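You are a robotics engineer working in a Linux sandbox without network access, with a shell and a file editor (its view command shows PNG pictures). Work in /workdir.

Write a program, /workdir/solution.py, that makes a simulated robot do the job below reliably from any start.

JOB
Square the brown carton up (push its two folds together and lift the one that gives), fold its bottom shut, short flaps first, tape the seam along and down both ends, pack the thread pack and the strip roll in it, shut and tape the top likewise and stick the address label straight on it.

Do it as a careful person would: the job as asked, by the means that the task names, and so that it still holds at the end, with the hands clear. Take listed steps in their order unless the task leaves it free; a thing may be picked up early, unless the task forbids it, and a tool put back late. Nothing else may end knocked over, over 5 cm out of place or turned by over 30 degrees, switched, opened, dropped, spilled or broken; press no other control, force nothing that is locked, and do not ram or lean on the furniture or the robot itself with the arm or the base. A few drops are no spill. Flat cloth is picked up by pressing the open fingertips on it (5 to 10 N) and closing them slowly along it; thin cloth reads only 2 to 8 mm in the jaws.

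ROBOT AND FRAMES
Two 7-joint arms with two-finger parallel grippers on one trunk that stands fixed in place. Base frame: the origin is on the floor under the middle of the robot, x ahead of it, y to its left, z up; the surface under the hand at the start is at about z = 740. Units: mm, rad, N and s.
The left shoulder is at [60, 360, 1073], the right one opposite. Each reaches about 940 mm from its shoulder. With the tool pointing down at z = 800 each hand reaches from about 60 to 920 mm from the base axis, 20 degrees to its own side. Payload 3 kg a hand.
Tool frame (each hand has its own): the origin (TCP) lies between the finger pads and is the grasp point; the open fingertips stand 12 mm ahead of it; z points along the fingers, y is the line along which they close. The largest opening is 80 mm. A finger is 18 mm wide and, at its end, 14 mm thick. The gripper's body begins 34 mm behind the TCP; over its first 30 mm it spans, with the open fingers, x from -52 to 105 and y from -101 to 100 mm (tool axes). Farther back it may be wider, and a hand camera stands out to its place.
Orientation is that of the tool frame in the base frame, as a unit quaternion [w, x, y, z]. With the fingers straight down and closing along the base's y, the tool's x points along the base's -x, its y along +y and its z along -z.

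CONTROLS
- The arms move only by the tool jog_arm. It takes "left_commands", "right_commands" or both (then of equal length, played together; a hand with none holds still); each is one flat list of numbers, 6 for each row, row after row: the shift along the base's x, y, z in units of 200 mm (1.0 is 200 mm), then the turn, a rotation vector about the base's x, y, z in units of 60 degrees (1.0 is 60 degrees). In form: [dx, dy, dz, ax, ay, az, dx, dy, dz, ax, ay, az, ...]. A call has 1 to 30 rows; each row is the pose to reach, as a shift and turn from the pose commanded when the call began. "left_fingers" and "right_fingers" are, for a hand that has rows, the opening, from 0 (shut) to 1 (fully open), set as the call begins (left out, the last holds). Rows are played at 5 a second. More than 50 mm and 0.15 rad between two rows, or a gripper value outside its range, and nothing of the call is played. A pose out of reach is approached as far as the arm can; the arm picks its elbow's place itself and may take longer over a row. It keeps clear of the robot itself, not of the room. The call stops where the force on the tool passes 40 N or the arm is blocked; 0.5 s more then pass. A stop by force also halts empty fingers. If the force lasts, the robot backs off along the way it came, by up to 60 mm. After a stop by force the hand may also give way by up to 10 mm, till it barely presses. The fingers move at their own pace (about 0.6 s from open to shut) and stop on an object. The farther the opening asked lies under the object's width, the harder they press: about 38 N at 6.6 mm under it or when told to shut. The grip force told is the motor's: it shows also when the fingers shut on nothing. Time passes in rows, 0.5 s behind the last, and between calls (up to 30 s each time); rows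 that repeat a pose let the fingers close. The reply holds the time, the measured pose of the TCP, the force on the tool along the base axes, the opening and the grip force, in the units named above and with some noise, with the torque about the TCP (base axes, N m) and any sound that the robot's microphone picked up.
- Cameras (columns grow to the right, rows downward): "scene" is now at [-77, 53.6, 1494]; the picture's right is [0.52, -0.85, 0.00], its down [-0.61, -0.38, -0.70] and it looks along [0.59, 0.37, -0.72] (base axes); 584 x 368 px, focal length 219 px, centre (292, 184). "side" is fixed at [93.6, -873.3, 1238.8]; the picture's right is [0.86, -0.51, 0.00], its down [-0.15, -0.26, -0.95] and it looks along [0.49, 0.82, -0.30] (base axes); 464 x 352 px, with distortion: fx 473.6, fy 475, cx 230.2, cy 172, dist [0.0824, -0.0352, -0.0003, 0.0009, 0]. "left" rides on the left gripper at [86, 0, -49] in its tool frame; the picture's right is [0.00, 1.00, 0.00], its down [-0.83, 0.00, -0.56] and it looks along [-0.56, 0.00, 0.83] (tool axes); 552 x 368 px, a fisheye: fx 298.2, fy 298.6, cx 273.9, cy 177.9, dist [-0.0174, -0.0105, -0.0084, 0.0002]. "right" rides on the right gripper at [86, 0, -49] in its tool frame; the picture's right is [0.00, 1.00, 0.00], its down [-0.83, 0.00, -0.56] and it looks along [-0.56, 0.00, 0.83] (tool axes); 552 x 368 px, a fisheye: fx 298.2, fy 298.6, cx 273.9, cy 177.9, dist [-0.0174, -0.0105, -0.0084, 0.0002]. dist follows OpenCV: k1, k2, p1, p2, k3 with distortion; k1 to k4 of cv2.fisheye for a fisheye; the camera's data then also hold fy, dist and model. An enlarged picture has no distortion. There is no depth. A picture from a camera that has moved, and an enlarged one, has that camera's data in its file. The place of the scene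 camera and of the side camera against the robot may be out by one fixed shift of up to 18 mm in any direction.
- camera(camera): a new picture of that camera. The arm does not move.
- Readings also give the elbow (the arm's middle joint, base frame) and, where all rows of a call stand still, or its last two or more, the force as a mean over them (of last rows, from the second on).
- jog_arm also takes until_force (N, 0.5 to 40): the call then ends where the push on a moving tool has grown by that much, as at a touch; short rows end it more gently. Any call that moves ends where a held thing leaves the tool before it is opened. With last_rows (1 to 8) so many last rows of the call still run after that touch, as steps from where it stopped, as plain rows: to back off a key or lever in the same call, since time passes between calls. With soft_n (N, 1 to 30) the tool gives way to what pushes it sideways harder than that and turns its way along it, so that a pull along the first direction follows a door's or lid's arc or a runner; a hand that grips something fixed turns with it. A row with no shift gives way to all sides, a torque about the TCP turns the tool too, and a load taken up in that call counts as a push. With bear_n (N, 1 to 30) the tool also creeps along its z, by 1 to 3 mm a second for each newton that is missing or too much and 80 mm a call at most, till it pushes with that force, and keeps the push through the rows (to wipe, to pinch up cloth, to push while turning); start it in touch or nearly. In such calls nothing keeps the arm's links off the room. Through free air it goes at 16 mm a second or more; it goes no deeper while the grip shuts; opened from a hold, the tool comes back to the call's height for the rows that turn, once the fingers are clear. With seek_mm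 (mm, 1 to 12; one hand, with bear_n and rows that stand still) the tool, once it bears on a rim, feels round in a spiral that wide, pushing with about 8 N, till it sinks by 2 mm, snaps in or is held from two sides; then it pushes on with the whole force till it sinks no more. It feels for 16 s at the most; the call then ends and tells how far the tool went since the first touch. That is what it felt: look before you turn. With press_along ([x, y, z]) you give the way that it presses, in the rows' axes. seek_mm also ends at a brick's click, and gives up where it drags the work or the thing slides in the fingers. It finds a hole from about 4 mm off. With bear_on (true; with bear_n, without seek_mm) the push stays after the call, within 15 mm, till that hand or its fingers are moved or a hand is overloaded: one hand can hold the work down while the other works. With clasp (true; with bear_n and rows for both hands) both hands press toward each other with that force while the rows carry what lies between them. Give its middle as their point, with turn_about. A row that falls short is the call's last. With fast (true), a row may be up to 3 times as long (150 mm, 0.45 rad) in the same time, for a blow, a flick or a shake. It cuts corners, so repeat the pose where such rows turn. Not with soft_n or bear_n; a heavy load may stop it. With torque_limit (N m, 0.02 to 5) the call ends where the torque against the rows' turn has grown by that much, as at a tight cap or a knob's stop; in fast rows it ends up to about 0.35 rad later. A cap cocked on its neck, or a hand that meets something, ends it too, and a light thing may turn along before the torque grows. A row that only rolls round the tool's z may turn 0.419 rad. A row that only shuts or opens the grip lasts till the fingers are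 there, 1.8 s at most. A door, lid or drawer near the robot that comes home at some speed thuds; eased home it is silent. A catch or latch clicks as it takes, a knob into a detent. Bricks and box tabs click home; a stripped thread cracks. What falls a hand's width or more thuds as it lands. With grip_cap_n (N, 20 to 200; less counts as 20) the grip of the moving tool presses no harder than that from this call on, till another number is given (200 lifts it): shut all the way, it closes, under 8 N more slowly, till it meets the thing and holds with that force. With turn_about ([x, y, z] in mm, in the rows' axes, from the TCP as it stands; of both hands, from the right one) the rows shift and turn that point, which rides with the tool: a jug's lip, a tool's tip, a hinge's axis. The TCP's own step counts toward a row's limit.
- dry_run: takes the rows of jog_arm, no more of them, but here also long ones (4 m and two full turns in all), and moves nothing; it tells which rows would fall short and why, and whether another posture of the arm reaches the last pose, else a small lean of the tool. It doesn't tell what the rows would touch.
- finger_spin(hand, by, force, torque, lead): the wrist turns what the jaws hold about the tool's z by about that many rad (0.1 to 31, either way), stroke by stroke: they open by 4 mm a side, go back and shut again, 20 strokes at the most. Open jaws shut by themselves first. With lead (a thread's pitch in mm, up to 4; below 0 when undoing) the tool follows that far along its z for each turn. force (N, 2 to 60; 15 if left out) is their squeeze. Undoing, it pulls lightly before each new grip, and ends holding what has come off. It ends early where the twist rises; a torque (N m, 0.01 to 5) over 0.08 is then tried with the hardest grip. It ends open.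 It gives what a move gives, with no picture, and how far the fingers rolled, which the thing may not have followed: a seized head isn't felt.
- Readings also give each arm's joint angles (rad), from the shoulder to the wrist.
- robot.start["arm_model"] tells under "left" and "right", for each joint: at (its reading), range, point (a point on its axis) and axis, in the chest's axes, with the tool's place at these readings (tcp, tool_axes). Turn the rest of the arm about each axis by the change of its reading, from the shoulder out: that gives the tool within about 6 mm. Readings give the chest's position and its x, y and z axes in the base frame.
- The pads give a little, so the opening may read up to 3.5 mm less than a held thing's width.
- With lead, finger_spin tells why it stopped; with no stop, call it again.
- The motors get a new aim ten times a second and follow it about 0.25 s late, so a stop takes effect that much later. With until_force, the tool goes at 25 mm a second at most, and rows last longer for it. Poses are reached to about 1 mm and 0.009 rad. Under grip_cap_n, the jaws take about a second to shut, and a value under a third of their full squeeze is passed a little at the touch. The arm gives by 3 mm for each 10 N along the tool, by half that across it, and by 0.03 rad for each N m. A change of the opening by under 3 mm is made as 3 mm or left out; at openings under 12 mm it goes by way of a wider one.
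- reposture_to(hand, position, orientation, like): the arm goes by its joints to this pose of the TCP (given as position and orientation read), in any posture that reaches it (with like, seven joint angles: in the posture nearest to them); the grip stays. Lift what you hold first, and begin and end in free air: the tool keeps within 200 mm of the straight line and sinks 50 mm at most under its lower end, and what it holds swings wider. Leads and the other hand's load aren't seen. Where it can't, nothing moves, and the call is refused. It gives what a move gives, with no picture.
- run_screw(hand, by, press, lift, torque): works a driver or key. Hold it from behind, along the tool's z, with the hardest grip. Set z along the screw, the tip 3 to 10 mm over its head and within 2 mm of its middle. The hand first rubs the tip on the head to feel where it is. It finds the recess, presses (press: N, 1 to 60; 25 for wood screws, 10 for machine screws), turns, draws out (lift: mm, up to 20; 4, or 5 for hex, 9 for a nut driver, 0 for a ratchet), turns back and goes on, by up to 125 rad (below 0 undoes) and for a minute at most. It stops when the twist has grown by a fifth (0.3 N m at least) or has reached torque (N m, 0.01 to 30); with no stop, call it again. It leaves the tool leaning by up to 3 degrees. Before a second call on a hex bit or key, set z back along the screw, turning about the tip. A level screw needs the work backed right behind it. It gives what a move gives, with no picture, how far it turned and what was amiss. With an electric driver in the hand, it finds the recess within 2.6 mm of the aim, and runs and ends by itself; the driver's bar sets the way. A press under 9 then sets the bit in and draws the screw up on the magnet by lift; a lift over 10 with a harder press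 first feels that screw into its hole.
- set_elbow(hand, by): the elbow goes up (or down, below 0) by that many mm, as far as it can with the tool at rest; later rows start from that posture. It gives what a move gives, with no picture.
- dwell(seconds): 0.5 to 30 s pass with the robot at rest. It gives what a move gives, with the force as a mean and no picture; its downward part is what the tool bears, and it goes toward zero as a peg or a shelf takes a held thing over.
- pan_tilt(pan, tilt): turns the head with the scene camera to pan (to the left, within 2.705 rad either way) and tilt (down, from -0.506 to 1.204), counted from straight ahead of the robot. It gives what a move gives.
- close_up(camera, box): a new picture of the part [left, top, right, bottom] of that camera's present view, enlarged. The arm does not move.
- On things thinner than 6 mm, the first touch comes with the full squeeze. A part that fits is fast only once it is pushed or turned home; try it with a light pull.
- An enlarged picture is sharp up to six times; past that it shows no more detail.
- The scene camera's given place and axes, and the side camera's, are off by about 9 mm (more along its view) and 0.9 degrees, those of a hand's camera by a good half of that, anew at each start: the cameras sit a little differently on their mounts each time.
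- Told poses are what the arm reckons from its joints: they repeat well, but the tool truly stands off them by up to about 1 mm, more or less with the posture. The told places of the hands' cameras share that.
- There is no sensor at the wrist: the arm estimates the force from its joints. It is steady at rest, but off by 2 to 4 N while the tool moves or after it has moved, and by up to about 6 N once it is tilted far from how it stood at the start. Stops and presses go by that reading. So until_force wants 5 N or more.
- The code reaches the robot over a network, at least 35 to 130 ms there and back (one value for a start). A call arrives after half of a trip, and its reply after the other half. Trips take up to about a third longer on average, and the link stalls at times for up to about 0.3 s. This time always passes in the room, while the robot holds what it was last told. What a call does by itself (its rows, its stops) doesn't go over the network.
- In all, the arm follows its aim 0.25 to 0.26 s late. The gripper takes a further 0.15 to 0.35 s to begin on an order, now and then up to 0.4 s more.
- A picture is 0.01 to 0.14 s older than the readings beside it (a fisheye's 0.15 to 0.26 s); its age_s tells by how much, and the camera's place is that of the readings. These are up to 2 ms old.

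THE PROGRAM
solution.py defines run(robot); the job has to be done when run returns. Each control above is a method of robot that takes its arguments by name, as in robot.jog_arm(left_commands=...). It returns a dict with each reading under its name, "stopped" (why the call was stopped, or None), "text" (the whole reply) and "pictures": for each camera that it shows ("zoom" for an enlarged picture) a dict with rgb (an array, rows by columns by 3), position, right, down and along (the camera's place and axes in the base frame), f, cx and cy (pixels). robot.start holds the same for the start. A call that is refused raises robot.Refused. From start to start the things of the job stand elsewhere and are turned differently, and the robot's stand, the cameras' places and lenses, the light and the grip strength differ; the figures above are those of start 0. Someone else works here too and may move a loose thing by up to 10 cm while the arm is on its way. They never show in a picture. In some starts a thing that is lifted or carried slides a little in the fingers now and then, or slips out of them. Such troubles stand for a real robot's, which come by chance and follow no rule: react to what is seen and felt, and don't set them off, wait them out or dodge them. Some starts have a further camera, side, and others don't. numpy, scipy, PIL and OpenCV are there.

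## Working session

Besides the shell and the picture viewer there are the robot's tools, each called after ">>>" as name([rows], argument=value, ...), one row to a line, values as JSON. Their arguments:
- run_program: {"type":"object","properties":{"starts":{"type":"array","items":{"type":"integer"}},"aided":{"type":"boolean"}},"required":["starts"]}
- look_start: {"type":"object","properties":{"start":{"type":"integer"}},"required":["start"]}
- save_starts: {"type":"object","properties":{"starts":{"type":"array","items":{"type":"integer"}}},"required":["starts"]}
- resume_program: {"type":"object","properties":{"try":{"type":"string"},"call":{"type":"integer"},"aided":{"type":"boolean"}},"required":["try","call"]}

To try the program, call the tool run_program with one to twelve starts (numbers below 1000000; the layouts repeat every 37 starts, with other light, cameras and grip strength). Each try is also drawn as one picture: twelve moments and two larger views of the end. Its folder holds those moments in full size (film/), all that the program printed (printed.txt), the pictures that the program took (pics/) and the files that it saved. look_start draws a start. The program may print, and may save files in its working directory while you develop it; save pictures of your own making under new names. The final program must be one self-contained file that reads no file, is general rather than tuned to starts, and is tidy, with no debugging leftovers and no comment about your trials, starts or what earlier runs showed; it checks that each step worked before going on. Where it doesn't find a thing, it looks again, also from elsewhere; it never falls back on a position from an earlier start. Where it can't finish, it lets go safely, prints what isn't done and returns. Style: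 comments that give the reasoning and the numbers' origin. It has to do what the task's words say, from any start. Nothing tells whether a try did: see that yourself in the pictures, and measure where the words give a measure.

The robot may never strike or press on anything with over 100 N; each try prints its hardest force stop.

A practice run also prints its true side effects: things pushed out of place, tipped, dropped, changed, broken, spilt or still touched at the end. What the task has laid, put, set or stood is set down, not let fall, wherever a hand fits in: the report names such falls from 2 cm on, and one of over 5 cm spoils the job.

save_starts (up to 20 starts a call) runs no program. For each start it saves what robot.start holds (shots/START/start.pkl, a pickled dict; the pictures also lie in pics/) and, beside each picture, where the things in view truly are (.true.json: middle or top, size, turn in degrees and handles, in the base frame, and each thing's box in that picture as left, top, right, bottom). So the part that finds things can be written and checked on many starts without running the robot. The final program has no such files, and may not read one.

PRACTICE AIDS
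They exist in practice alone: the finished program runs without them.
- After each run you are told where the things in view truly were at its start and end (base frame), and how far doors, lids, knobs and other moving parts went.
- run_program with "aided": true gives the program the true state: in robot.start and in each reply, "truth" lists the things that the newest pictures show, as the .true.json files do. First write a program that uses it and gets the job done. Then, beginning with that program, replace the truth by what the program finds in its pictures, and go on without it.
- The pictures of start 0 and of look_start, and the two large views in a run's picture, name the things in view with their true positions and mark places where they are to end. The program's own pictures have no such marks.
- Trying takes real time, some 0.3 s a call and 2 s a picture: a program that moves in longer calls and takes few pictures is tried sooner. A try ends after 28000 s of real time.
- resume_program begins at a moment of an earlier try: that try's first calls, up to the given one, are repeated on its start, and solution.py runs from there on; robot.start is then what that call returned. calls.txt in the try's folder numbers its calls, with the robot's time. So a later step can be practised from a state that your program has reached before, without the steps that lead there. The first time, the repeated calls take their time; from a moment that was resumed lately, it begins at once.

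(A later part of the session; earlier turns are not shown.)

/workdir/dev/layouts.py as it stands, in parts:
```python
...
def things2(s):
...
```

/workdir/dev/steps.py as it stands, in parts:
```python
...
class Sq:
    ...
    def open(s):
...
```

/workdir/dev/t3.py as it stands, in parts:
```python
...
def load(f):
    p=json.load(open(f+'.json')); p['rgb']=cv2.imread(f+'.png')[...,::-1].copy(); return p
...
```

```bash
cd /workdir; cat dev/mk.py; echo -----; cat dev/hook.py; echo -----; cat dev/ex.py; echo -----; cat dev/ed.py; echo ----; cat dev/p.sh; echo ----; cat dev/lg.py; echo; cat dev/off.py; ls runs | tail -20; nproc
```

```text
# usage: mk.py [final] | mk.py until [run step]
import sys,glob,pickle,os
src=''.join(open(f).read() for f in sorted(glob.glob('/workdir/src/*.py')))
if sys.argv[1]=='final':
    src=''.join(l for l in src.splitlines(True) if 'dbg(' not in l)
else:
    res=None
    if len(sys.argv)>2:
        res=glob.glob('/workdir/runs/%s*/state_%s.pkl'%(sys.argv[2],sys.argv[3]))[0]; print(res,'call',pickle.load(open(res,'rb'))[3])
    src+='\nRESUME=%r; UNTIL=%s; LETGO=%s; QUIET=True\n'%(res,sys.argv[1],bool(os.environ.get('LETGO')))+open('/workdir/dev/hook.py').read()
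open('/workdir/solution.py','w').write(src); compile(src,'solution.py','exec')
-----


# ================= dev hook =================
import pickle, json, sys, time
np.set_printoptions(precision=1, suppress=True, linewidth=200)
_call = Arms.call
DEV = {"n": 0, "ey": 0, "F": 0}
def _logged(self, name, **k):
    try: r = _call(self, name, **k); DEV["n"] += 1
    except self.robot.Refused as e: print('  REFUSED after #%d' % DEV['n'], name, k.get('hand'), k.get('position'), e); raise
    DEV["ey"] = max(DEV["ey"], self.now["left_elbow"][1])
    with open("log.jsonl", "a") as f:
        f.write(json.dumps({"n": DEV["n"], "name": name, "args": k, "r": {a: b for a, b in r.items() if a not in ("pictures", "arm_model")}}, default=lambda o: np.asarray(o).tolist()) + "\n")
    keep = [l for l in r["text"].split("\n") if not l.startswith(("clock", "left_", "right_", "chest", "head pan", "left joints", "right joints", "stops so far", "hardest", "taken", "heard: rip")) and "f, cx and cy" not in l]
    keep = [l for l in keep if "as much as was asked" not in l]
    if name == "reposture_to" and np.abs(np.subtract(k["like"], r[k["hand"] + "_joint angles"])).max() > 0.25: print("  #%d POSTURE" % DEV["n"], k["hand"], np.round(k["like"], 2).tolist(), r[k["hand"] + "_joint angles"])
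    if keep: print("  #%d" % DEV["n"], name, " | ".join(keep)[:220])
    if self.now["left_elbow"][1] > 402 and name != "camera": print("  #%d ELBOW" % DEV["n"], self.now["left_elbow"], self.now["left_position"])
    return r
Arms.call = _logged
def _keep_aims(name):
    old = getattr(Arms, name)
    def new(self, *a, **k):
        try: return old(self, *a, **k)
        finally: DEV.setdefault("aims", {})[DEV["n"]] = dict(self.aim); pickle.dump(DEV["aims"], open("aims.pkl", "wb"))
    setattr(Arms, name, new)
_keep_aims("move"); _keep_aims("swing")
def _truth(job): return {t["name"]: t for t in job.arms.now.get("truth", [])}
def dbg(job, tag, *a):
    T = _truth(job); c = T.get("brown carton")
    o = " C %s y%s t%s" % (c["centre"], c["yaw"], c["tilt"]) if c else ""
    o += " " + " ".join("%s:%d" % ("".join(w[0] for w in n.split()[2:]), t["now"]) for n, t in sorted(T.items()) if "now" in t)
    if tag in ("survey", "tape"): o = ""
    if tag in ("roll", "hold"): o = o.split(" bbf")[0]
    print("  #%d" % DEV["n"], tag, *a, "||" + o if T else "")
def _wrap(name, f):
    old = getattr(Job, name)
    def new(self, *a, **k):
        r = old(self, *a, **k); f(self, r, *a, **k); return r
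    setattr(Job, name, new)
_fit = fit
def fit(views, colour, shape, guess, doubt, *a, **k):
    r = _fit(views, colour, shape, guess, doubt, *a, **k); DEV["fit"] = r
    ims = []
    for v in views:
        im = np.clip(v.data["rgb"] * 1.4, 0, 255).astype(np.uint8); S = shape(r[0]); w, n = outline(v, S)
        for u, vv in v.pixels(w @ np.vstack(S)):
            if 0 <= u < im.shape[1] - 1 and 0 <= vv < im.shape[0] - 1: im[int(round(vv)), int(round(u))] = (0, 255, 0)
        ims.append(im)
    cv2.imwrite("fit_%03d.png" % DEV["n"], np.hstack(ims)[..., ::-1])
    return r
def _spot(job, r, thing, *a, **k):
    t = _truth(job).get({"carton": "brown carton", "tape gun": "red tape gun"}.get(thing.name, thing.name)); e = ""
    if t and r is not None:
        c = vec(*t["centre"][:2]); y = t["yaw"]
        if thing is FLAT: c = c + 70 * vec(cos(y), sin(y))
        if thing is GUN: c = vec(*t["handles"][0][:2]) + 56 * vec(cos(y), sin(y))
        e = "err %s" % vec(*(r[:2] - c), wrap(r[2] - y, 90) if thing is not ROLL else 0)
    print("  #%d spot" % DEV["n"], thing.name, r, "lie%d" % thing.lies.index(job.lie[thing]), "tilt%s" % (t and t.get("tilt")), "share %.2f" % DEV.get("fit", (0, 0))[1], e)
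_wrap("spot", _spot)
for _n in ("measure", "calibrate"):
    _wrap(_n, lambda job, r, *a, _n=_n, **k: dbg(job, _n, DEV["fit"][0], "share %.2f" % DEV["fit"][1]))
def run(robot):
    job = Job(robot); first = 0
    job.arms.now.setdefault("arm_model", pickle.load(open("/workdir/shots/0/start.pkl", "rb"))["arm_model"])
    if RESUME:
        first, state, aim, DEV["n"] = pickle.load(open(RESUME, "rb"))
        for c, (t, m) in state.pop("cams").items(): job.cameras[c].tint, job.cameras[c].mount = t, m
        things = {t.name: t for t in (FLAT, PACK, ROLL, GUN, LABEL)}
        state["where"] = {things[k]: v for k, v in state["where"].items()}
        state["home"] = {things[k]: v for k, v in state.get("home", {}).items()}
        state["lie"] = {t: t.lies[state.get("lie", {}).get(t.name, 0)] for t in THINGS}; state["fallen"] = {things[k] for k in state.get("fallen", ())}
        state["held"] = {h: things[k] for h, k in state["held"].items()}
        job.__dict__.update(state); job.arms.aim = aim
    for i, (what, step) in enumerate(job.steps()):
        if i < first: continue
        if i > UNTIL: break
        state = {k: v for k, v in job.__dict__.items() if k not in ("arms", "cameras", "where", "held")}
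        state["cams"] = {c: (v.tint, v.mount) for c, v in job.cameras.items()}
        state["where"] = {k.name: v for k, v in job.where.items()}
        state["home"] = {k.name: v for k, v in job.home.items()}
        state["lie"] = {t.name: t.lies.index(l) for t, l in job.lie.items()}; state["fallen"] = [t.name for t in job.fallen]
        state["held"] = {h: k.name for h, k in job.held.items()}
        pickle.dump((i, state, job.arms.aim, DEV["n"]), open("state_%d.pkl" % i, "wb"))
        print("STEP", i, what, "@", DEV["n"], "t=%.0f" % job.arms.now["clock"], "ey %.0f" % DEV["ey"]); DEV["ey"] = 0
        try:
            step()
        except (Trouble, robot.Refused) as e:
            import traceback; traceback.print_exc(limit=-4, file=sys.stdout)
            print("FAILED", what, e, "@", DEV["n"])
            if LETGO: job.let_go()
            break
    print(" " * 3000 if QUIET else "", "END @", DEV["n"], "ey %.0f" % DEV["ey"])
-----
# ex.py RUN STEP < body : build an experiment; body defines exp(job, arms)
import sys,glob,os
os.system('python3 /workdir/dev/mk.py 12 %s %s'%(sys.argv[1],sys.argv[2]))
s=open('/workdir/solution.py').read()
s=s.replace("    for i, (what, step) in enumerate(job.steps()):\n        if i < first","    if CALL: A = pickle.load(open(RESUME.rsplit('/', 1)[0] + '/aims.pkl', 'rb')); job.arms.aim = A[max(n for n in A if n <= CALL)]; DEV['n'] = CALL\n    return exp(job, job.arms)\n    for i, (what, step) in enumerate(job.steps()):\n        if i < first")
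s+='''
CALL='''+(sys.argv[3] if len(sys.argv)>3 else '0')+'''
def tr(job,*a):
    job.arms.call("camera",camera="scene"); dbg(job,*a,*["%s%s F%s"%(h[0],job.arms.pose(h)[0],job.arms.force(h)) for h in BOTH])
'''+sys.stdin.read()
open('/workdir/solution.py','w').write(s); compile(s,'s','exec')
-----
def sub(p,*prs):
    p='/workdir/src/'+p; s=open(p).read()
    for a,b in zip(prs[::2],prs[1::2]):
        assert s.count(a)==1,(a,s.count(a)); s=s.replace(a,b)
    open(p,'w').write(s)
def between(p,a,b,new):
    p='/workdir/src/'+p; s=open(p).read(); assert s.count(a)==1,(a,s.count(a)); i=s.index(a); j=s.index(b,i+1) if b else len(s)
    open(p,'w').write(s[:i]+new+s[j:])
----
cd /workdir; for R in $(ls -d runs/* | grep "$(ls runs | tail -1 | cut -c1-4)"); do echo "== $R"; grep -v "^ *$\|^  *\^\|^  *~" $R/printed.txt | grep -E "${1:-.}" | cut -c1-${2:-230}; done
----
import sys,json,glob
L=[json.loads(l) for l in open(glob.glob(f'/workdir/runs/{sys.argv[1]}*')[0]+'/log.jsonl')]
for l in L:
    r=l['r']
    if int(sys.argv[2])<=l['n']<=int(sys.argv[3]) and l['name'] not in('camera','dwell'):
        print(l['n'],l['name'][:3],*[ '%s %s F%s o%s'%(h[0].upper(),r[h+'_position'],r[h+'_force'],r[h+'_opening']) for h in('left','right') if h+'_commands' in l['args'] or l['args'].get('hand')==h],(r['stopped'] or '')[:60])

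import glob,json,os
exec(open('/workdir/dev/vt.py').read())
for f in('c_things','d_arms','e_plan'): exec(open(f'/workdir/src/{f}.py').read())
def loadpic(f):
    p=json.load(open(f+'.json')); p['rgb']=cv2.imread(f+'.png')[...,::-1].copy(); return p
class Run:
    def __init__(s,r):
        s.dir=glob.glob(f'/workdir/runs/{r}*')[0]; s.L=[json.loads(l) for l in open(s.dir+'/log.jsonl')]
        pics=sorted(f[:-4] for f in glob.glob(s.dir+'/pics/*.png') if not os.path.basename(f).startswith('000'))
        cams=[l for l in s.L if l['name']=='camera']; s.pic={l['n']:(f,l['args']['camera']) for l,f in zip(cams,pics[-len(cams):])}
        s.cam={c:Camera() for c in('scene','left','right')}
        st=sorted(glob.glob(s.dir+'/state_*.pkl'),key=lambda f:int(f.split('_')[-1][:-4]))[-1]
        for c,(t,m) in pickle.load(open(st,'rb'))[1]['cams'].items(): s.cam[c].tint,s.cam[c].mount=t,m
    def now(s,n):
        d={}
        for l in s.L:
            if l['n']<=n: d.update(l['r'])
        return d
    def truth(s,n): return {t['name']:t for t in s.now(n)['truth']}
    def view(s,n):
        f,c=s.pic[n]; return View(loadpic(f),s.cam[c],s.now(n).get(c+'_opening') if c!='scene' else None)
069_start15
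070_start15
071_start15
072_start15
073_start15
074_start15
075_start15
076_start13
076_start14
076_start18
076_start2
076_start20
076_start6
077_start13
077_start14
077_start18
077_start2
077_start20
077_start6
078_start14
2
```

```bash
cd /workdir; ls shots | tr '\n' ' '; cat dev/sim.py | head -120; python3 - <<'E'
import json,glob
for s in range(0,37):
    T={}
    for f in glob.glob(f'shots/{s}/pics/*.true.json')+glob.glob(f'shots/{s}/*.true.json'):
        d=json.load(open(f)); d=d if isinstance(d,list) else d.get('things',d)
        for t in d: T[t['name']]=t
    if s==0: print(T.keys()); print(T.get('red tape gun'))
    g=T.get('red tape gun'); 
    print(s,g and (g['centre'],g['yaw']),[(n[:12],t['centre'][:2]) for n,t in T.items() if 'centre' in t and t['centre'][1]<0 and not n.startswith(('red tape','brown'))][:4])
E
```

```text
0 1 10 11 12 13 14 15 16 17 18 19 2 20 21 22 23 24 25 26 27 28 29 3 30 31 32 33 34 35 36 4 5 6 7 8 9 # kinematic dry run of src/*.py: sim.py [-v] starts...
import sys,glob,json,collections; sys.path.insert(0,'/workdir/dev')
import kin
from layouts import things2 as things
def dbg(*a): pass
exec(''.join(open(f).read() for f in sorted(glob.glob('/workdir/src/*.py'))))
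_gp=gun_pose
def gun_pose(r,l,length=ROLLER[0],force=None): return _gp(r,l,length)
np.set_printoptions(precision=2,suppress=True,linewidth=200)
def near(h,pose,q0):
    q0=np.array(q0,float); q=q0.copy()
    for k in range(50):
        p,R,J,_=kin.jac(h,q); e=np.r_[(pose[0]-p)/1000,Rotation.from_matrix(pose[1]@R.T).as_rotvec()]
        Ji=J.T@np.linalg.inv(J@J.T+1e-4*np.eye(6)); dq=Ji@e; dq*=min(1,.4/max(np.abs(dq).max(),1e-9)); q=np.clip(q+dq,kin.LO[h],kin.HI[h])
        if np.abs(e).max()<1e-4: break
    return q
HAND=np.vstack([block((-31,31),(-80,-40,0,40,80),(-34,-100)),block((-16,16),(-101,101),(-34,-100)),block((60,105),(-20,20),(-34,-75)),drum(0,0,45,(-130,-200))[::3]])
def inside(P,c,yaw,lo,hi):
    q=(P-vec(c[0],c[1],0))@rot(Z,yaw); return np.linalg.norm(np.maximum(0,np.maximum(lo-q,q-hi)),axis=1).min()
class Fake:
    class Refused(Exception): pass
    def __init__(s,n):
        import pickle
        st=pickle.load(open(f'/workdir/shots/{n}/start.pkl','rb')); s.T=things(n); s.q={h:np.array(st[h+'_joint angles']) for h in BOTH}
        s.aim={h:kin.fk(h,s.q[h])[:2] for h in BOTH}; s.open={h:80 for h in BOTH}; s.rec=[]; s.job=None; s.start=s.read(); s.start['arm_model']=st['arm_model']; s.start['chest position']=[0,0,1073.1]; s.n=0
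        s.wall=max(526,max(s.T[k]['centre'][1] for k in('thread pack','strip roll'))+135)
    def read(s):
        r={'stopped':None,'text':'heard: rip snap'}
        for h,sg in SIDES:
            p,R,pts,_=kin.fk(h,s.q[h]); x,y,z,w=Rotation.from_matrix(R).as_quat()
            r.update({h+'_position':p,h+'_orientation':[w,x,y,z],h+'_opening':s.open[h],h+'_force':[0,10*sg,0],h+'_torque':[0,0,0],h+'_elbow':pts[3],h+'_joint angles':s.q[h].tolist()})
        return r
    def note(s,hands):
        f=sys._getframe(); st=[]
        while f:
            if isinstance(f.f_locals.get('self'),Job) and f.f_code.co_name[0]!='<': st.append((f.f_code.co_name,f.f_lineno))
            f=f.f_back
        d={'tag':'/'.join(n for n,_ in st[::-1][-2:]),'n':s.n}; K={h:kin.fk(h,s.q[h]) for h in BOTH}; C={}
        for h in BOTH:
            p,R,pts,_=K[h]; o=s.open[h]/2
            C[h]=np.vstack([HAND,block((-9,9),(-o-14,-o,o,o+14),(12,-15))])@R.T+p
        for h in hands:
            p,R,pts,_=K[h]; q=s.q[h]; m=np.minimum(q-kin.LO[h],kin.HI[h]-q)
            d[h[0]+'marg']=(m.min(),m.argmin()+1); d[h[0]+'err']=(-max(np.linalg.norm(p-s.aim[h][0]),100*np.linalg.norm(Rotation.from_matrix(R@s.aim[h][1].T).as_rotvec())),0)
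            if h==LEFT: d['wall']=min((s.wall-115-pts[2:4,1].max(),'elbow'),(s.wall-70-pts[4:,1].max(),'wrist'),(s.wall-C[h][:,1].max(),'hand'))
            gaps=[(999,'')]; W=s.job.where; name=st[0][0]
            for t,lo,hi in((PACK,(-53,-19,740),(53,19,790)),(ROLL,(-25,-25,740),(25,25,790)),(LABEL,(-34,-60,740),(86,60,815)),(LABEL,(-57,-38,810),(57,38,815)),(GUN,(-116,-11,740),(15,11,781)),(GUN,(25,-25,740),(125,80,798)),(GUN,(60,-52,740),(192,0,798))):
                if t in W and not any(v is t for v in s.job.held.values()) and getattr(s,'target',None) is not t and not (t is LABEL and 'label' in d['tag']):
                    gaps.append((inside(C[h],W[t],W[t][2],vec(*lo),vec(*hi)),t.name))
            if d['tag'].startswith('label') and h==LEFT:
                B=np.vstack([block((-31,0,31),range(-100,101,10),(-34,-60))])@R.T+p; gaps.append((inside(B,s.job.carton,s.job.carton[2],vec(-104,-74,740),vec(104,74,836)),'carton'))
            if h==RIGHT and s.job.held.get(RIGHT) is GUN and d['tag'].split('/')[-1] not in('tape','roll','lean_on'):
                G=np.vstack([block((-192,-60),(-52,0),(-29,29)),block((-125,-12),(-31,83),(-29,29)),block((114,),(0,),(0,))])@R.T+p
                if p[2]>880: gaps.append((G[:,2].min()-800,'gun low')); gaps.append((inside(G,s.job.carton,0,vec(-104,-74,740),vec(104,74,955)),'gun at carton'))
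            t=s.T.get('carton leaflet')
            if t:
                a,b=t['size'][:2]; P=np.vstack([C[h],pts[4:]+vec(50,0,-30)]); q=(P-vec(*t['centre'][:2],0))@rot(Z,t['yaw']+90); hgt=t['size'][2]
                gaps.append((np.max([-(q[:,0]+b/2-(q[:,2]-740)*.52)*.89,np.abs(q[:,1])-a/2,q[:,2]-740-hgt,q[:,0]-b/2],axis=0).min(),'leaflet'))
            d[h[0]+'gap']=min(gaps)
        A=[np.vstack([C[h]]) for h in BOTH]; d['hands']=(np.linalg.norm(A[0][:,None]-A[1][None],axis=2).min(),'')
        d['q']={h:s.q[h].copy() for h in hands}; d['aim']={h:s.aim[h] for h in hands}; d['e']=K[LEFT][2][3]; s.rec.append(d)
    def jog_arm(s,**k):
        s.n+=1; hands=[h for h in BOTH if h+'_commands' in k]; a0=dict(s.aim); rows={h:np.reshape(k[h+'_commands'],(-1,6)) for h in hands}
        for h in hands:
            if h+'_fingers' in k:
                s.open[h]=k[h+'_fingers']*80
                if s.open[h]==0: s.open[h]=s.target.lies[0].width if getattr(s,'target',None) and s.target.hand==h else 3 if 'fold_bottom_sides' in s.rec[-1]['tag'] else .6
        for i in range(len(rows[hands[0]])):
            for h in hands:
                r=rows[h][i]; s.aim[h]=(a0[h][0]+r[:3]*200,Rotation.from_rotvec(r[3:]*np.pi/3).as_matrix()@a0[h][1]); s.q[h]=kin.ik(h,s.q[h],*s.aim[h],it=10)
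            if i%2==0 or i==len(rows[hands[0]])-1: s.note(hands)
        return s.read()
    def reposture_to(s,hand,position,orientation,like):
        s.n+=1; w,x,y,z=orientation; a=(vec(*position),Rotation.from_quat([x,y,z,w]).as_matrix()); q0=s.q[hand]; q1=near(hand,a,like)
        for k in np.linspace(0,1,9)[1:]:
            s.q[hand]=q0+(q1-q0)*k; s.aim[hand]=kin.fk(hand,s.q[hand])[:2] if k<1 else a; s.note([hand]); s.rec[-1]['tag']+='~'
        return s.read()
    def dwell(s,**k): return s.read()
    pan_tilt=dwell
class Blind:
    red=blue=light=np.zeros((9,9),'f')
    def pixels(s,p): return np.zeros(p.shape[:-1]+(2,))
    def likeness(s,c): return s.red
def simulate(n,steps=range(13),edge=0):
    global fit
    F=Fake(n); job=Job(F); F.job=job; T=F.T
    fit=lambda v,c,shape,guess,*a,**k:(np.array(guess,float),1.)
    job.view=lambda name:Blind()
    def survey(things,again=False):
        job.rest()
        for t in things:
            u=T[{'carton':'brown carton','tape gun':'red tape gun'}.get(t.name,t.name)]; c=vec(*u['centre'][:2]); y=u['yaw']; a=vec(cos(y),sin(y))
            job.where[t]=vec(*c+70*a,wrap(y+135)-45) if t is FLAT else vec(*vec(*u['handles'][0][:2])+56*a,y) if t is GUN else vec(*c,wrap(y+90)) if t is LABEL else vec(*c,wrap(y,180))
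    job.survey=survey; job.spot=lambda thing,**k:job.where[thing].copy()
    def overview():
        job.lift_clear([LEFT]); job.arms.hover(LEFT,vec(380,250,1230)); t=T['carton leaflet']; a,b=t['size'][:2]
        bad=footprint(FLAT.solids,[job.where[FLAT]])|footprint([block((-a/2,a/2),(-b/2,b/2),(0,))],[(*t['centre'][:2],t['yaw'])])|(CELLS[...,0]<330)|(CELLS[...,1]>F.wall)
        return ~bad,edge,F.wall
    job.overview=overview; take=job.take
    def take2(thing): F.target=thing; return take(thing)
    job.take=take2; rest=job.rest
    def rest2(*a): rest(*a); F.target=F.target if job.held else None
    job.rest=rest2; drag=job.drag
    def drag2(r): F.target=None; drag(r)
    job.drag=drag2; F.target=None
    for k in('check_gun','check_label','label_on','carton_between'):
        if hasattr(job,k): setattr(job,k,lambda *a,**k:True)
    ps=job.paper_share; job.paper_share=lambda p:(ps(p),0.55)[1]
    li=job.look_inside; job.look_inside=lambda t:(li(t),vec([-12,10,797]))[1]; job.seat=lambda:vec(1,1)
    def yes(f): return lambda *a,**k:(f(*a,**k),True)[1]
    for k in('taped','labelled'):
        if hasattr(job,k): setattr(job,k,yes(getattr(job,k)))
    for i,(what,step) in enumerate(job.steps()):
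        if i>max(steps): break
        m=len(F.rec)
        try: step()
        except Trouble as e: print(n,'TROUBLE',what,e); break
        finally:
            for d in F.rec[m:]: d['tag']=d['tag'] if 'measure' in d['tag'] else '%d %s'%(i,d['tag'])
    return F
dict_keys(['brown carton', 'thread pack', 'brown carton inside', 'strip roll', 'address label', 'brown carton back bottom flap', 'brown carton front bottom flap', 'brown carton right bottom flap', 'brown carton left bottom flap', 'brown carton back wall', 'brown carton right wall', 'brown carton left wall', 'brown carton back top flap', 'brown carton right top flap', 'brown carton front top flap', 'brown carton left top flap'])
None
0 None []
1 ([708.0, -309.0, 769.0], 21.0) [('carton leafl', [984.0, -55.0])]
2 ([768.0, -380.0, 769.0], -1.0) [('carton leafl', [894.0, -76.0])]
3 None []
4 ([695.0, -384.0, 769.0], 35.0) []
5 None []
6 ([638.0, -219.0, 769.0], 5.0) []
7 ([642.0, -349.0, 769.0], 31.0) []
8 None []
9 ([654.0, -271.0, 769.0], 11.0) [('carton leafl', [942.0, -11.0])]
10 ([633.0, -314.0, 769.0], -8.0) [('carton leafl', [924.0, -36.0])]
11 None []
12 None []
13 ([523.0, -324.0, 769.0], -14.0) []
14 None []
15 None [('carton leafl', [782.0, -50.0])]
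16 ([661.0, -310.0, 769.0], 11.0) [('carton leafl', [958.0, -10.0])]
17 ([599.0, -334.0, 769.0], -3.0) []
18 None []
19 None []
20 ([573.0, -272.0, 769.0], 26.0) []
21 None []
22 ([684.0, -318.0, 769.0], 12.0) []
23 None []
24 None []
25 None [('carton leafl', [810.0, -59.0])]
26 None []
27 None [('carton leafl', [871.0, -55.0])]
28 None []
29 None []
30 ([662.0, -274.0, 769.0], 29.0) []
31 None []
32 ([794.0, -326.0, 769.0], 12.0) [('carton leafl', [1034.0, -5.0])]
33 None []
34 None []
35 None []
36 ([639.0, -337.0, 769.0], -12.0) []
```

```bash
cd /workdir; cat dev/layouts.py; python3 - <<'E'
import sys; sys.path.insert(0,'dev')
from layouts import things2
for s in range(37):
    T=things2(s); g=T['red tape gun']; l=T.get('carton leaflet')
    print(s,g['centre'][:2],g['yaw'],g['handles'][0],'leaf',l and (l['centre'][:2],l['yaw'],l['size']),[(n[:10],t['centre'][:2]) for n,t in T.items() if 'centre' in t and t['centre'][1]<-100 and not n.startswith(('red tape','brown','carton'))][:3])
E
python3 dev/lg.py 078 256 300; sed -n 120,200p dev/sim.py
```

```text
import json,glob,numpy as np,cv2
def things(s):
    T={}
    for f in glob.glob(f'/workdir/shots/{s}/pics/*.true.json'):
        for t in json.load(open(f))['things']: T[t['name']]=t
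    return T
if __name__=='__main__':
    S=0.2; W,H=240,190
    M=np.full((H*7,W*6,3),255,np.uint8)
    for s in range(37):
        T=things(s); im=np.full((H,W,3),235,np.uint8)
        px=lambda p:(int((600-p[1])*S),int((1120-p[0])*S))
        for x in(400,600,800): cv2.line(im,px((x,600)),px((x,-600)),(210,210,210))
        for y in(-200,0,200): cv2.line(im,px((200,y)),px((1100,y)),(210,210,210))
        def rect(c,yaw,a0,a1,b0,b1,col):
            r=np.radians(yaw); u=np.array([np.cos(r),np.sin(r)]); v=np.array([-u[1],u[0]]); c=np.array(c[:2])
            cv2.fillPoly(im,[np.array([px(c+a*u+b*v) for a,b in((a0,b0),(a1,b0),(a1,b1),(a0,b1))])],col)
        if 'brown carton' in T:
            t=T['brown carton']; rect(t['centre'],t['yaw'],-100,240,-115,115,(90,130,170)); rect(t['centre'],t['yaw'],-100,40,-115,-45,(60,90,130))
        else: print(s,list(T))
        for n,col in(('thread pack',(160,40,140)),('strip roll',(0,120,255))):
            if n in T: t=T[n]; a,b=t['size'][:2]; rect(t['centre'],t['yaw'],-a/2,a/2,-b/2,b/2,col)
        if 'label feeder' in T: t=T['label feeder']; a,b=t['size'][:2]; rect(t['centre'],t['yaw'],-a/2,a/2,-b/2,b/2,(90,50,20))
        if 'address label' in T: t=T['address label']; a,b=t['size'][:2]; rect(t['centre'],t['yaw'],-a/2,a/2,-b/2,b/2,(255,255,255))
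        if 'carton leaflet' in T: t=T['carton leaflet']; a,b=t['size'][:2]; rect(t['centre'],t['yaw'],-a/2,a/2,-b/2,b/2,(150,150,150))
        if 'red tape gun' in T:
            t=T['red tape gun']; rect(t['centre'],t['yaw'],-153,-20,-27,-5,(0,0,200)); rect(t['centre'],t['yaw'],-20,153,-62,62,(0,80,200))
        cv2.putText(im,str(s),(3,14),0,.5,(0,0,0)); cv2.rectangle(im,(0,0),(W-1,H-1),(0,0,0))
        M[s//6*H:s//6*H+H,s%6*W:s%6*W+W]=im
    cv2.imwrite('/workdir/dev/m.png',M)
def things2(s):
    import pickle,os
    T=things(s); f=f'/workdir/runs/056_start{s}/data.pkl'
    if os.path.exists(f): T={**pickle.load(open(f,'rb'))[1],**T}
    for f in glob.glob(f'/workdir/runs/0[6-9]*_start{s}/log.jsonl'):
        for l in list(open(f))[:50]:
            for t in json.loads(l)['r'].get('truth',[]): T.setdefault(t['name'],t)
    T.setdefault('brown carton',{'centre':[640,60,742],'yaw':-90})
    T.setdefault('red tape gun',{'handles':[[560,-350,769]],'yaw':0,'centre':[650,-340,769]})
    T.setdefault('carton leaflet',{'centre':[max(800,T['brown carton']['centre'][0]+250),-20,873],'size':[420,193,265],'yaw':-90})
    return T
0 [650, -340] 0 [560, -350, 769] leaf ([888.0, -20], -90, [420, 193, 265]) []
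1 [708.0, -309.0] 21.0 [627.0, -358.0, 769.0] leaf ([984.0, -55.0], -90.0, [420.0, 193.0, 265.0]) []
2 [768.0, -380.0] -1.0 [675.0, -396.0, 769.0] leaf ([894.0, -76.0], -90.0, [420.0, 193.0, 265.0]) [('orange bor', [612.0, -610.0]), ('black corn', [752.0, -610.0])]
3 [650, -340] 0 [560, -350, 769] leaf ([894.0, -20], -90, [420, 193, 265]) []
4 [695.0, -384.0] 35.0 [628.0, -452.0, 769.0] leaf ([890, -20], -90, [420, 193, 265]) []
5 [650, -340] 0 [560, -350, 769] leaf ([885.0, -20], -90, [420, 193, 265]) []
6 [638.0, -219.0] 5.0 [547.0, -244.0, 769.0] leaf ([975.0, 44.0], -91.0, [420.0, 193.0, 265.0]) [('orange bor', [660.0, -593.0]), ('black corn', [802.0, -510.0])]
7 [642.0, -349.0] 31.0 [571.0, -412.0, 769.0] leaf ([890, -20], -90, [420, 193, 265]) []
8 [650, -340] 0 [560, -350, 769] leaf ([940.0, -20], -90, [420, 193, 265]) []
9 [654.0, -271.0] 11.0 [566.0, -306.0, 769.0] leaf ([942.0, -11.0], -91.0, [420.0, 193.0, 265.0]) []
10 [633.0, -314.0] -8.0 [538.0, -317.0, 769.0] leaf ([924.0, -36.0], -90.0, [420.0, 193.0, 265.0]) []
11 [650, -340] 0 [560, -350, 769] leaf ([948.0, -20], -90, [420, 193, 265]) []
12 [650, -340] 0 [560, -350, 769] leaf ([890, -20], -90, [420, 193, 265]) []
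13 [523.0, -324.0] -14.0 [428.0, -319.0, 769.0] leaf ([844.0, -33.0], -79.0, [420.0, 193.0, 265.0]) [('orange bor', [562.0, -610.0])]
14 [719.0, -399.0] 14.0 [632.0, -439.0, 769.0] leaf ([953.0, -44.0], -93.0, [420.0, 193.0, 265.0]) [('orange bor', [662.0, -610.0]), ('black corn', [802.0, -610.0]), ('red triang', [656.0, -787.0])]
15 [734.0, -376.0] -6.0 [639.0, -383.0, 769.0] leaf ([782.0, -50.0], -92.0, [420.0, 193.0, 265.0]) [('orange bor', [562.0, -610.0]), ('black corn', [702.0, -610.0])]
16 [661.0, -310.0] 11.0 [572.0, -345.0, 769.0] leaf ([958.0, -10.0], -92.0, [420.0, 193.0, 265.0]) []
17 [599.0, -334.0] -3.0 [504.0, -347.0, 769.0] leaf ([890, -20], -90, [420, 193, 265]) []
18 [806.0, -267.0] 6.0 [714.0, -293.0, 769.0] leaf ([930.0, 63.0], -89.0, [420.0, 193.0, 265.0]) [('orange bor', [610.0, -593.0]), ('black corn', [752.0, -510.0])]
19 [650, -340] 0 [560, -350, 769] leaf ([831.0, -20], -90, [420, 193, 265]) []
20 [573.0, -272.0] 26.0 [496.0, -328.0, 769.0] leaf ([879.0, -84.0], -89.0, [420.0, 193.0, 265.0]) [('orange bor', [562.0, -610.0])]
21 [650, -340] 0 [560, -350, 769] leaf ([800, -20], -90, [420, 193, 265]) []
22 [684.0, -318.0] 12.0 [597.0, -355.0, 769.0] leaf ([973.0, -20], -90, [420, 193, 265]) []
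23 [650, -340] 0 [560, -350, 769] leaf ([942.0, -20], -90, [420, 193, 265]) []
24 [650, -340] 0 [560, -350, 769] leaf ([921.0, -20], -90, [420, 193, 265]) []
25 [593.0, -355.0] 0.0 [499.0, -371.0, 769.0] leaf ([810.0, -59.0], -92.0, [420.0, 193.0, 265.0]) [('orange bor', [562.0, -610.0]), ('black corn', [702.0, -610.0])]
26 [650, -340] 0 [560, -350, 769] leaf ([890, -20], -90, [420, 193, 265]) []
27 [650, -340] 0 [560, -350, 769] leaf ([871.0, -55.0], -88.0, [420.0, 193.0, 265.0]) []
28 [650, -340] 0 [560, -350, 769] leaf ([800, -20], -90, [420, 193, 265]) []
29 [650, -340] 0 [560, -350, 769] leaf ([982.0, -20], -90, [420, 193, 265]) []
30 [662.0, -274.0] 29.0 [588.0, -335.0, 769.0] leaf ([834.0, -20], -90, [420, 193, 265]) []
31 [650, -340] 0 [560, -350, 769] leaf ([890, -20], -90, [420, 193, 265]) []
32 [794.0, -326.0] 12.0 [707.0, -362.0, 769.0] leaf ([1034.0, -5.0], -90.0, [420.0, 193.0, 265.0]) []
33 [650, -340] 0 [560, -350, 769] leaf ([865.0, 7.0], -100.0, [420.0, 193.0, 265.0]) []
34 [650, -340] 0 [560, -350, 769] leaf ([862.0, -20], -90, [420, 193, 265]) []
35 [650, -340] 0 [560, -350, 769] leaf ([883.0, -20], -90, [420, 193, 265]) []
36 [639.0, -337.0] -12.0 [544.0, -335.0, 769.0] leaf ([866.0, 16.0], -86.0, [420.0, 193.0, 265.0]) []
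257 rep L [400.1, 360.5, 1080.5] F[-1.1, 0.9, -0.3] o80.0 
258 rep R [399.8, -360.0, 1079.5] F[0.4, -0.5, 0.2] o80.0 
259 rep R [626.7, -425.6, 1018.6] F[-2.0, -1.5, -0.3] o80.0 
260 jog R [626.2, -425.4, 1018.9] F[-1.9, -1.5, -0.4] o80.0 
263 rep R [687.7, -424.5, 959.8] F[1.4, -1.6, 0.5] o80.0 
264 jog R [687.5, -424.4, 825.4] F[-1.3, -0.1, 1.4] o39.9 
267 jog R [687.3, -425.1, 770.1] F[-0.9, -1.0, 1.7] o39.9 
268 jog R [687.2, -425.0, 770.2] F[-0.6, -1.2, 1.4] o22.1 
269 jog R [687.1, -424.9, 793.7] F[0.0, -2.0, -3.8] o22.1 
272 jog R [687.4, -424.8, 989.8] F[-0.9, -1.2, -3.9] o22.1 
273 rep R [559.6, -300.2, 1049.8] F[0.7, -1.4, -6.4] o22.1 
274 rep R [557.2, -246.1, 1028.9] F[-0.1, -4.4, -2.1] o0.0 stopped (right hand): the held thing left the tool; the comm
275 jog R [556.2, -244.8, 1030.0] F[-1.4, -3.2, -0.9] o0.0 
276 rep R [495.8, -245.4, 1018.9] F[-0.2, -1.4, 1.5] o0.0 
277 jog R [496.0, -245.2, 1018.9] F[-0.1, -1.2, 1.3] o80.0 
280 pan 
281 rep L [400.3, 360.0, 1080.2] F[-2.6, 0.2, -2.2] o80.0 
282 rep R [399.5, -360.3, 1080.2] F[-0.5, -2.4, -0.4] o80.0 
285 pan 
286 rep L [400.3, 360.1, 1080.2] F[-1.4, 1.0, -1.7] o80.0 
287 rep R [399.8, -360.2, 1079.8] F[-0.9, -2.4, -0.2] o80.0 
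290 jog L [559.0, 280.0, 1180.3] F[-0.6, -0.1, -0.2] o80.0 R [559.5, -280.2, 1179.8] F[0.1, -0.8, -1.8] o80.0 
295 pan 
296 rep L [400.4, 358.9, 1080.1] F[0.7, -0.2, -0.6] o80.0 
297 rep R [400.4, -360.1, 1079.7] F[0.2, -1.9, 0.7] o80.0 
300 jog L [560.1, 278.6, 1180.3] F[-0.6, 1.4, -2.6] o80.0 R [559.8, -279.6, 1179.8] F[0.1, -0.2, 0.1] o80.0 
    return F
LIM={'wall':8,'lmarg':.06,'rmarg':.06,'lerr':-1.5,'rerr':-1.5,'lgap':6,'rgap':8,'hands':6}
def report(n,F,lim=LIM):
    W=collections.OrderedDict()
    for d in F.rec:
        if d['n']<3: continue
        for k,v in lim.items():
            if k in d and d[k][0]<v and d[k][0]<W.get((d['tag'],k),(1e9,))[0]: W[d['tag'],k]=(*d[k],d['n'],d['q'])
    return [(n,t,k,v) for (t,k),v in W.items()]
def one(a):
    n,last=a; F=simulate(n,range(last+1)); return report(n,F)
if __name__=='__main__':
    import multiprocessing as mp
    last=int(sys.argv[1]); S=[int(a) for a in sys.argv[2:]] or range(37); G=collections.OrderedDict()
    for R in mp.Pool().map(one,[(n,last) for n in S]):
        for n,t,k,v in R: G.setdefault((t,k),[]).append((v[0],n,v))
    for (t,k),L in G.items():
        L.sort(key=lambda x:x[0]); v=L[0][2]; h='right' if k[0]=='r' else 'left'
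        print(t,k,'%.2f'%v[0],v[1],'#%d'%v[2],'starts',[x[1] for x in L][:5],len(L),v[3].get(h,''))
```

```bash
cd /workdir; python3 dev/mk.py 12
```

```text
(no output)
```

>>> run_program(starts=[2,18,20,21,22,25,26,27,29,32,13,0], aided=true)

```text
start 2: the program ran to its end; ended at 868 s after 487 calls; force stops 0; side effects: none; picture: runs/079_start2/film.png
truly, at the start (base frame, mm): brown carton middle [547.0, 21.0, 742.0], turned -129.0 degrees; thread pack middle [590.0, 222.0, 765.0], turned -59.0 degrees; brown carton inside top [516.0, 46.0, 813.0], turned -129.0 degrees; strip roll middle [719.0, 98.0, 765.0], turned 25.0 degrees; address label middle [749.0, 266.0, 815.0], turned -120.0 degrees; brown carton back top flap middle [523.0, -139.0, 751.0], turned to 0.0 degrees (shut 90.0, open 0.0); brown carton right top flap middle [501.0, -160.0, 744.0], turned to -0.0 degrees (shut 90.0, open 0.0); brown carton front top flap middle [610.0, -30.0, 742.0], turned to 0.0 degrees (shut 90.0, open 0.0); brown carton left top flap middle [626.0, -4.0, 748.0], turned to 0.0 degrees (shut 90.0, open 0.0); carton leaflet middle [894.0, -76.0, 873.0], turned -90.0 degrees; brown carton back wall middle [459.0, -88.0, 751.0], turned to 178.0 degrees (shut 90.0, open 0.0); label feeder middle [771.0, 252.0, 777.0], turned -120.0 degrees; brown carton right wall middle [440.0, -111.0, 744.0], turned to 2.0 degrees (shut 90.0, open 0.0); brown carton left wall middle [566.0, 45.0, 748.0], turned to 2.0 degrees (shut 90.0, open 0.0); red tape gun middle [768.0, -380.0, 769.0], turned -1.0 degrees; brown carton left bottom flap middle [506.0, 93.0, 748.0], turned to 0.0 degrees (shut 90.0, open 0.0)
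truly, at the end (base frame, mm): brown carton middle [450.0, 134.0, 787.0], turned 0.0 degrees; thread pack middle [492.0, 73.0, 772.0], turned 0.0 degrees; brown carton inside top [449.0, 62.0, 748.0], turned 0.0 degrees; strip roll middle [409.0, 50.0, 773.0], turned -140.0 degrees; address label middle [749.0, 266.0, 815.0], turned -120.0 degrees; brown carton front top flap middle [450.0, 162.0, 855.0], turned to -52.8 degrees (shut 90.0, open 0.0); brown carton right top flap middle [552.0, 62.0, 865.0], turned to 0.0 degrees (shut 90.0, open 0.0); brown carton back top flap middle [451.0, -38.0, 855.0], turned to -53.0 degrees (shut 90.0, open 0.0); brown carton left top flap middle [349.0, 62.0, 865.0], turned to 0.0 degrees (shut 90.0, open 0.0); brown carton right wall middle [552.0, 61.0, 787.0], turned to 89.0 degrees (shut 90.0, open 0.0)
truly, parts that move: brown carton back top flap turns from 90 (shut) to 0 (open) degrees: 0 at the start, -97.9 to 1.2 on the way, -53 at the end; brown carton right top flap turns from 90 (shut) to 0 (open) degrees: -0 at the start, -0 to -0 on the way, 0 at the end; brown carton front top flap turns from 90 (shut) to 0 (open) degrees: 0 at the start, -97.6 to 0.8 on the way, -52.8 at the end; brown carton left top flap turns from 90 (shut) to 0 (open) degrees: 0 at the start, 0 to 0 on the way, 0 at the end; brown carton back wall turns from 90 (shut) to 0 (open) degrees: 178 at the start, 45.9 to 178 on the way, 91 at the end; brown carton right wall turns from 90 (shut) to 0 (open) degrees: 2 at the start, 2 to 134.1 on the way, 89 at the end; brown carton left wall turns from 90 (shut) to 0 (open) degrees: 2 at the start, 2 to 134.1 on the way, 89 at the end; brown carton left bottom flap turns from 90 (shut) to 0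 (open) degrees: 0 at the start, 0 to 161.5 on the way, 90.1 at the end
                                                                                                                                                                                                                                                                                                                                                                                                                                                                                                                                                                                                                                                                                                                                                                                                                                                                                                                                                                                                                                                                                                                                                                                                                                                                                                                                                                                                                                                                                                                                                                                                                                                                                                                                                                                                                                                                                                                                                                                                                                                                                                                                                                                                                                                                                                                                                                                                                        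                                                                                                                                                           END @ 487 ey 361

start 18: the program ran to its end; ended at 510 s after 285 calls; force stops 0; side effects: swap carton back bottom is still touched; swap carton front bottom is still touched; swap gun is still touched; picture: runs/079_start18/film.png
truly, at the start (base frame, mm): brown carton middle [674.0, 71.0, 742.0], turned -91.0 degrees; thread pack middle [402.0, 239.0, 765.0], turned -134.0 degrees; brown carton inside top [635.0, 72.0, 813.0], turned -91.0 degrees; strip roll middle [730.0, 448.0, 765.0], turned -15.0 degrees; address label middle [711.0, 310.0, 815.0], turned -98.0 degrees; brown carton back bottom flap middle [590.0, -67.0, 751.0], turned to 0.0 degrees (shut 90.0, open 0.0); brown carton right bottom flap middle [593.0, -97.0, 744.0], turned to -0.0 degrees (shut 90.0, open 0.0); brown carton back wall middle [671.0, -69.0, 751.0], turned to 178.0 degrees (shut 90.0, open 0.0); brown carton right wall middle [670.0, -99.0, 744.0], turned to 2.0 degrees (shut 90.0, open 0.0); brown carton front bottom flap middle [593.0, 73.0, 742.0], turned to 0.0 degrees (shut 90.0, open 0.0); brown carton left bottom flap middle [598.0, 103.0, 748.0], turned to 0.0 degrees (shut 90.0, open 0.0); brown carton left wall middle [675.0, 101.0, 748.0], turned to 2.0 degrees (shut 90.0, open 0.0); brown carton back top flap middle [752.0, -71.0, 751.0], turned to 0.0 degrees (shut 90.0, open 0.0); brown carton right top flap middle [748.0, -101.0, 744.0], turned to -0.0 degrees (shut 90.0, open 0.0); label feeder middle [737.0, 306.0, 777.0], turned -98.0 degrees; brown carton front top flap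 middle [756.0, 69.0, 742.0], turned to 0.0 degrees (shut 90.0, open 0.0)
truly, at the end (base frame, mm): brown carton middle [451.0, 132.0, 856.0], turned 180.0 degrees; thread pack middle [556.0, 395.0, 765.0], turned -180.0 degrees; brown carton inside top [451.0, 60.0, 896.0], turned 180.0 degrees; strip roll middle [730.0, 448.0, 765.0], turned -15.0 degrees; address label middle [711.0, 310.0, 815.0], turned -98.0 degrees; brown carton right bottom flap middle [384.0, 60.0, 897.0], turned to 92.6 degrees (shut 90.0, open 0.0); red tape gun middle [657.0, 60.0, 970.0], turned 178.0 degrees; brown carton right wall middle [348.0, 60.0, 856.0], turned to 89.2 degrees (shut 90.0, open 0.0); brown carton back bottom flap middle [449.0, 24.0, 902.0], turned to 90.5 degrees (shut 90.0, open 0.0); brown carton front bottom flap middle [451.0, 96.0, 902.0], turned to 90.5 degrees (shut 90.0, open 0.0); brown carton back wall middle [449.0, -12.0, 856.0], turned to 90.8 degrees (shut 90.0, open 0.0); brown carton left bottom flap middle [516.0, 60.0, 896.0], turned to 94.0 degrees (shut 90.0, open 0.0); brown carton right top flap middle [348.0, 60.0, 779.0], turned to -0.0 degrees (shut 90.0, open 0.0); brown carton back top flap middle [449.0, -11.0, 775.0], turned to 1.0 degrees (shut 90.0, open 0.0); brown carton front top flap middle [451.0, 132.0, 775.0], turned to -0.1 degrees (shut 90.0, open 0.0); brown carton left wall middle [552.0, 59.0, 856.0], turned to 89.2 degrees (shut 90.0, open 0.0)
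truly, parts that move: brown carton back bottom flap turns from 90 (shut) to 0 (open) degrees: 0 at the start, 0 to 90.5 on the way, 90.5 at the end; brown carton right bottom flap turns from 90 (shut) to 0 (open) degrees: -0 at the start, -0 to 163 on the way, 92.6 at the end; brown carton back wall turns from 90 (shut) to 0 (open) degrees: 178 at the start, 45.9 to 178 on the way, 90.8 at the end; brown carton right wall turns from 90 (shut) to 0 (open) degrees: 2 at the start, 2 to 134.1 on the way, 89.2 at the end; brown carton front bottom flap turns from 90 (shut) to 0 (open) degrees: 0 at the start, 0 to 90.5 on the way, 90.5 at the end; brown carton left bottom flap turns from 90 (shut) to 0 (open) degrees: 0 at the start, 0 to 167.3 on the way, 94 at the end; brown carton left wall turns from 90 (shut) to 0 (open) degrees: 2 at the start, 2 to 134.1 on the way, 89.2 at the end; brown carton back top flap turns from 90 (shut) to 0 (open) degrees: 0 at the start, 0 to 1.1 on the way, 1 at the end
                                                                                                                                                                                                                                                                                                                                                                                                                                                                                                                                                                                                                                                                                                                                                                                                                                                                                                                                                                                                                                                                                                                                                                                                                                                                                                                                                                                                                                    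                                                                                                                                                                                                                                                                                                                                                                                                                                                                                                                                                                                                                                                                                                                                                                                                                                                                                                                                                                                                                                                                                                                                               END @ 285 ey 360

start 20: the program ran to its end; ended at 936 s after 515 calls; force stops 0; side effects: none; picture: runs/079_start20/film.png
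truly, at the start (base frame, mm): thread pack middle [565.0, 357.0, 765.0], turned 48.0 degrees; brown carton inside top [450.0, 108.0, 813.0], turned -171.0 degrees; strip roll middle [445.0, 277.0, 765.0], turned 7.0 degrees; address label middle [735.0, 292.0, 815.0], turned -100.0 degrees; brown carton left top flap middle [498.0, -3.0, 748.0], turned to 0.0 degrees (shut 90.0, open 0.0); brown carton front top flap middle [469.0, -12.0, 742.0], turned to 0.0 degrees (shut 90.0, open 0.0); brown carton left wall middle [486.0, 73.0, 748.0], turned to 2.0 degrees (shut 90.0, open 0.0); brown carton back top flap middle [331.0, -34.0, 751.0], turned to 0.0 degrees (shut 90.0, open 0.0); brown carton right top flap middle [301.0, -35.0, 744.0], turned to -0.0 degrees (shut 90.0, open 0.0); brown carton back wall middle [318.0, 46.0, 751.0], turned to 178.0 degrees (shut 90.0, open 0.0); brown carton left bottom flap middle [473.0, 150.0, 748.0], turned to 0.0 degrees (shut 90.0, open 0.0); brown carton front bottom flap middle [443.0, 149.0, 742.0], turned to 0.0 degrees (shut 90.0, open 0.0); red tape gun middle [573.0, -272.0, 769.0], turned 26.0 degrees; brown carton right wall middle [288.0, 41.0, 744.0], turned to 2.0 degrees (shut 90.0, open 0.0); brown carton back bottom flap middle [305.0, 126.0, 751.0], turned to 0.0 degrees (shut 90.0, open 0.0); label feeder middle [760.0, 288.0, 777.0], turned -100.0 degrees
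truly, at the end (base frame, mm): brown carton middle [450.0, 134.0, 787.0], turned 1.0 degrees; thread pack middle [489.0, 74.0, 773.0], turned 0.0 degrees; brown carton inside top [451.0, 62.0, 748.0], turned 1.0 degrees; strip roll middle [405.0, 51.0, 773.0], turned -143.0 degrees; address label middle [735.0, 292.0, 815.0], turned -100.0 degrees; brown carton left top flap middle [349.0, 61.0, 865.0], turned to 0.2 degrees (shut 90.0, open 0.0); brown carton back top flap middle [451.0, -38.0, 855.0], turned to -52.6 degrees (shut 90.0, open 0.0); brown carton front top flap middle [450.0, 162.0, 855.0], turned to -53.0 degrees (shut 90.0, open 0.0); brown carton left wall middle [349.0, 61.0, 787.0], turned to 90.2 degrees (shut 90.0, open 0.0); brown carton right top flap middle [552.0, 63.0, 865.0], turned to -0.1 degrees (shut 90.0, open 0.0); brown carton back wall middle [451.0, -10.0, 787.0], turned to 89.8 degrees (shut 90.0, open 0.0); brown carton left bottom flap middle [384.0, 61.0, 746.0], turned to 90.5 degrees (shut 90.0, open 0.0); brown carton back bottom flap middle [450.0, 26.0, 742.0], turned to 90.4 degrees (shut 90.0, open 0.0); brown carton front bottom flap middle [450.0, 98.0, 742.0], turned to 90.4 degrees (shut 90.0, open 0.0); brown carton right wall middle [552.0, 63.0, 787.0], turned to 90.2 degrees (shut 90.0, open 0.0); brown carton right bottom flap middle [517.0, 63.0, 746.0], turned to 90.4 degrees (shut 90.0, open 0.0)
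truly, parts that move: brown carton left top flap turns from 90 (shut) to 0 (open) degrees: 0 at the start, 0 to 0.2 on the way, 0.2 at the end; brown carton front top flap turns from 90 (shut) to 0 (open) degrees: 0 at the start, -97.6 to 0.7 on the way, -53 at the end; brown carton left wall turns from 90 (shut) to 0 (open) degrees: 2 at the start, 2 to 134.2 on the way, 90.2 at the end; brown carton back top flap turns from 90 (shut) to 0 (open) degrees: 0 at the start, -97 to 1.2 on the way, -52.6 at the end; brown carton right top flap turns from 90 (shut) to 0 (open) degrees: -0 at the start, -0.1 to -0 on the way, -0.1 at the end; brown carton back wall turns from 90 (shut) to 0 (open) degrees: 178 at the start, 45.8 to 178 on the way, 89.8 at the end; brown carton left bottom flap turns from 90 (shut) to 0 (open) degrees: 0 at the start, 0 to 166.4 on the way, 90.5 at the end; brown carton front bottom flap turns from 90 (shut) to 0 (open) degrees: 0 at the start, 0 to 90.5 on the way, 90.4 at the end
                                                                                                                                                                                                                                                                                                                                                                                                                                                                                                                                                                                                                                                                                                                                                                                                                                                                                                                                                                                                                                                                                                                                                                                                                                                                                                                                                                                                                              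                                                                                                                                                                                                                                                                                                                                                                                                                                                                                                                                                                                                                                                                                                                                                                                                                                                                                                                                                                                                                                                                                                                                                     END @ 515 ey 361

start 21: the program ran to its end; ended at 963 s after 525 calls; force stops 0; side effects: none; picture: runs/079_start21/film.png
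truly, at the start (base frame, mm): brown carton middle [508.0, -39.0, 742.0], turned 169.0 degrees; thread pack middle [664.0, 250.0, 765.0], turned -151.0 degrees; brown carton inside top [515.0, 0.0, 813.0], turned 169.0 degrees; strip roll middle [603.0, 389.0, 765.0], turned 79.0 degrees; address label middle [816.0, 273.0, 815.0], turned -96.0 degrees; brown carton back top flap middle [355.0, -92.0, 751.0], turned to 0.0 degrees (shut 90.0, open 0.0); brown carton back wall middle [371.0, -13.0, 751.0], turned to 178.0 degrees (shut 90.0, open 0.0); brown carton right top flap middle [326.0, -83.0, 744.0], turned to -0.0 degrees (shut 90.0, open 0.0); brown carton front top flap middle [492.0, -119.0, 742.0], turned to 0.0 degrees (shut 90.0, open 0.0); brown carton back bottom flap middle [386.0, 67.0, 751.0], turned to 0.0 degrees (shut 90.0, open 0.0); brown carton left top flap middle [523.0, -121.0, 748.0], turned to 0.0 degrees (shut 90.0, open 0.0); brown carton left wall middle [537.0, -45.0, 748.0], turned to 2.0 degrees (shut 90.0, open 0.0); brown carton right bottom flap middle [356.0, 69.0, 744.0], turned to -0.0 degrees (shut 90.0, open 0.0); brown carton front bottom flap middle [523.0, 41.0, 742.0], turned to 0.0 degrees (shut 90.0, open 0.0); brown carton left bottom flap middle [552.0, 31.0, 748.0], turned to 0.0 degrees (shut 90.0, open 0.0); label feeder middle [842.0, 270.0, 777.0], turned -96.0 degrees
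truly, at the end (base frame, mm): brown carton middle [451.0, 134.0, 787.0], turned 0.0 degrees; thread pack middle [491.0, 74.0, 773.0], turned 180.0 degrees; brown carton inside top [451.0, 62.0, 748.0], turned 0.0 degrees; strip roll middle [407.0, 51.0, 773.0], turned -85.0 degrees; address label middle [816.0, 273.0, 815.0], turned -96.0 degrees; brown carton front top flap middle [451.0, 163.0, 854.0], turned to -53.1 degrees (shut 90.0, open 0.0); brown carton right top flap middle [554.0, 62.0, 865.0], turned to -0.0 degrees (shut 90.0, open 0.0); brown carton back top flap middle [453.0, -38.0, 854.0], turned to -53.3 degrees (shut 90.0, open 0.0); brown carton left top flap middle [350.0, 62.0, 865.0], turned to 0.2 degrees (shut 90.0, open 0.0); brown carton right wall middle [554.0, 62.0, 787.0], turned to 89.1 degrees (shut 90.0, open 0.0)
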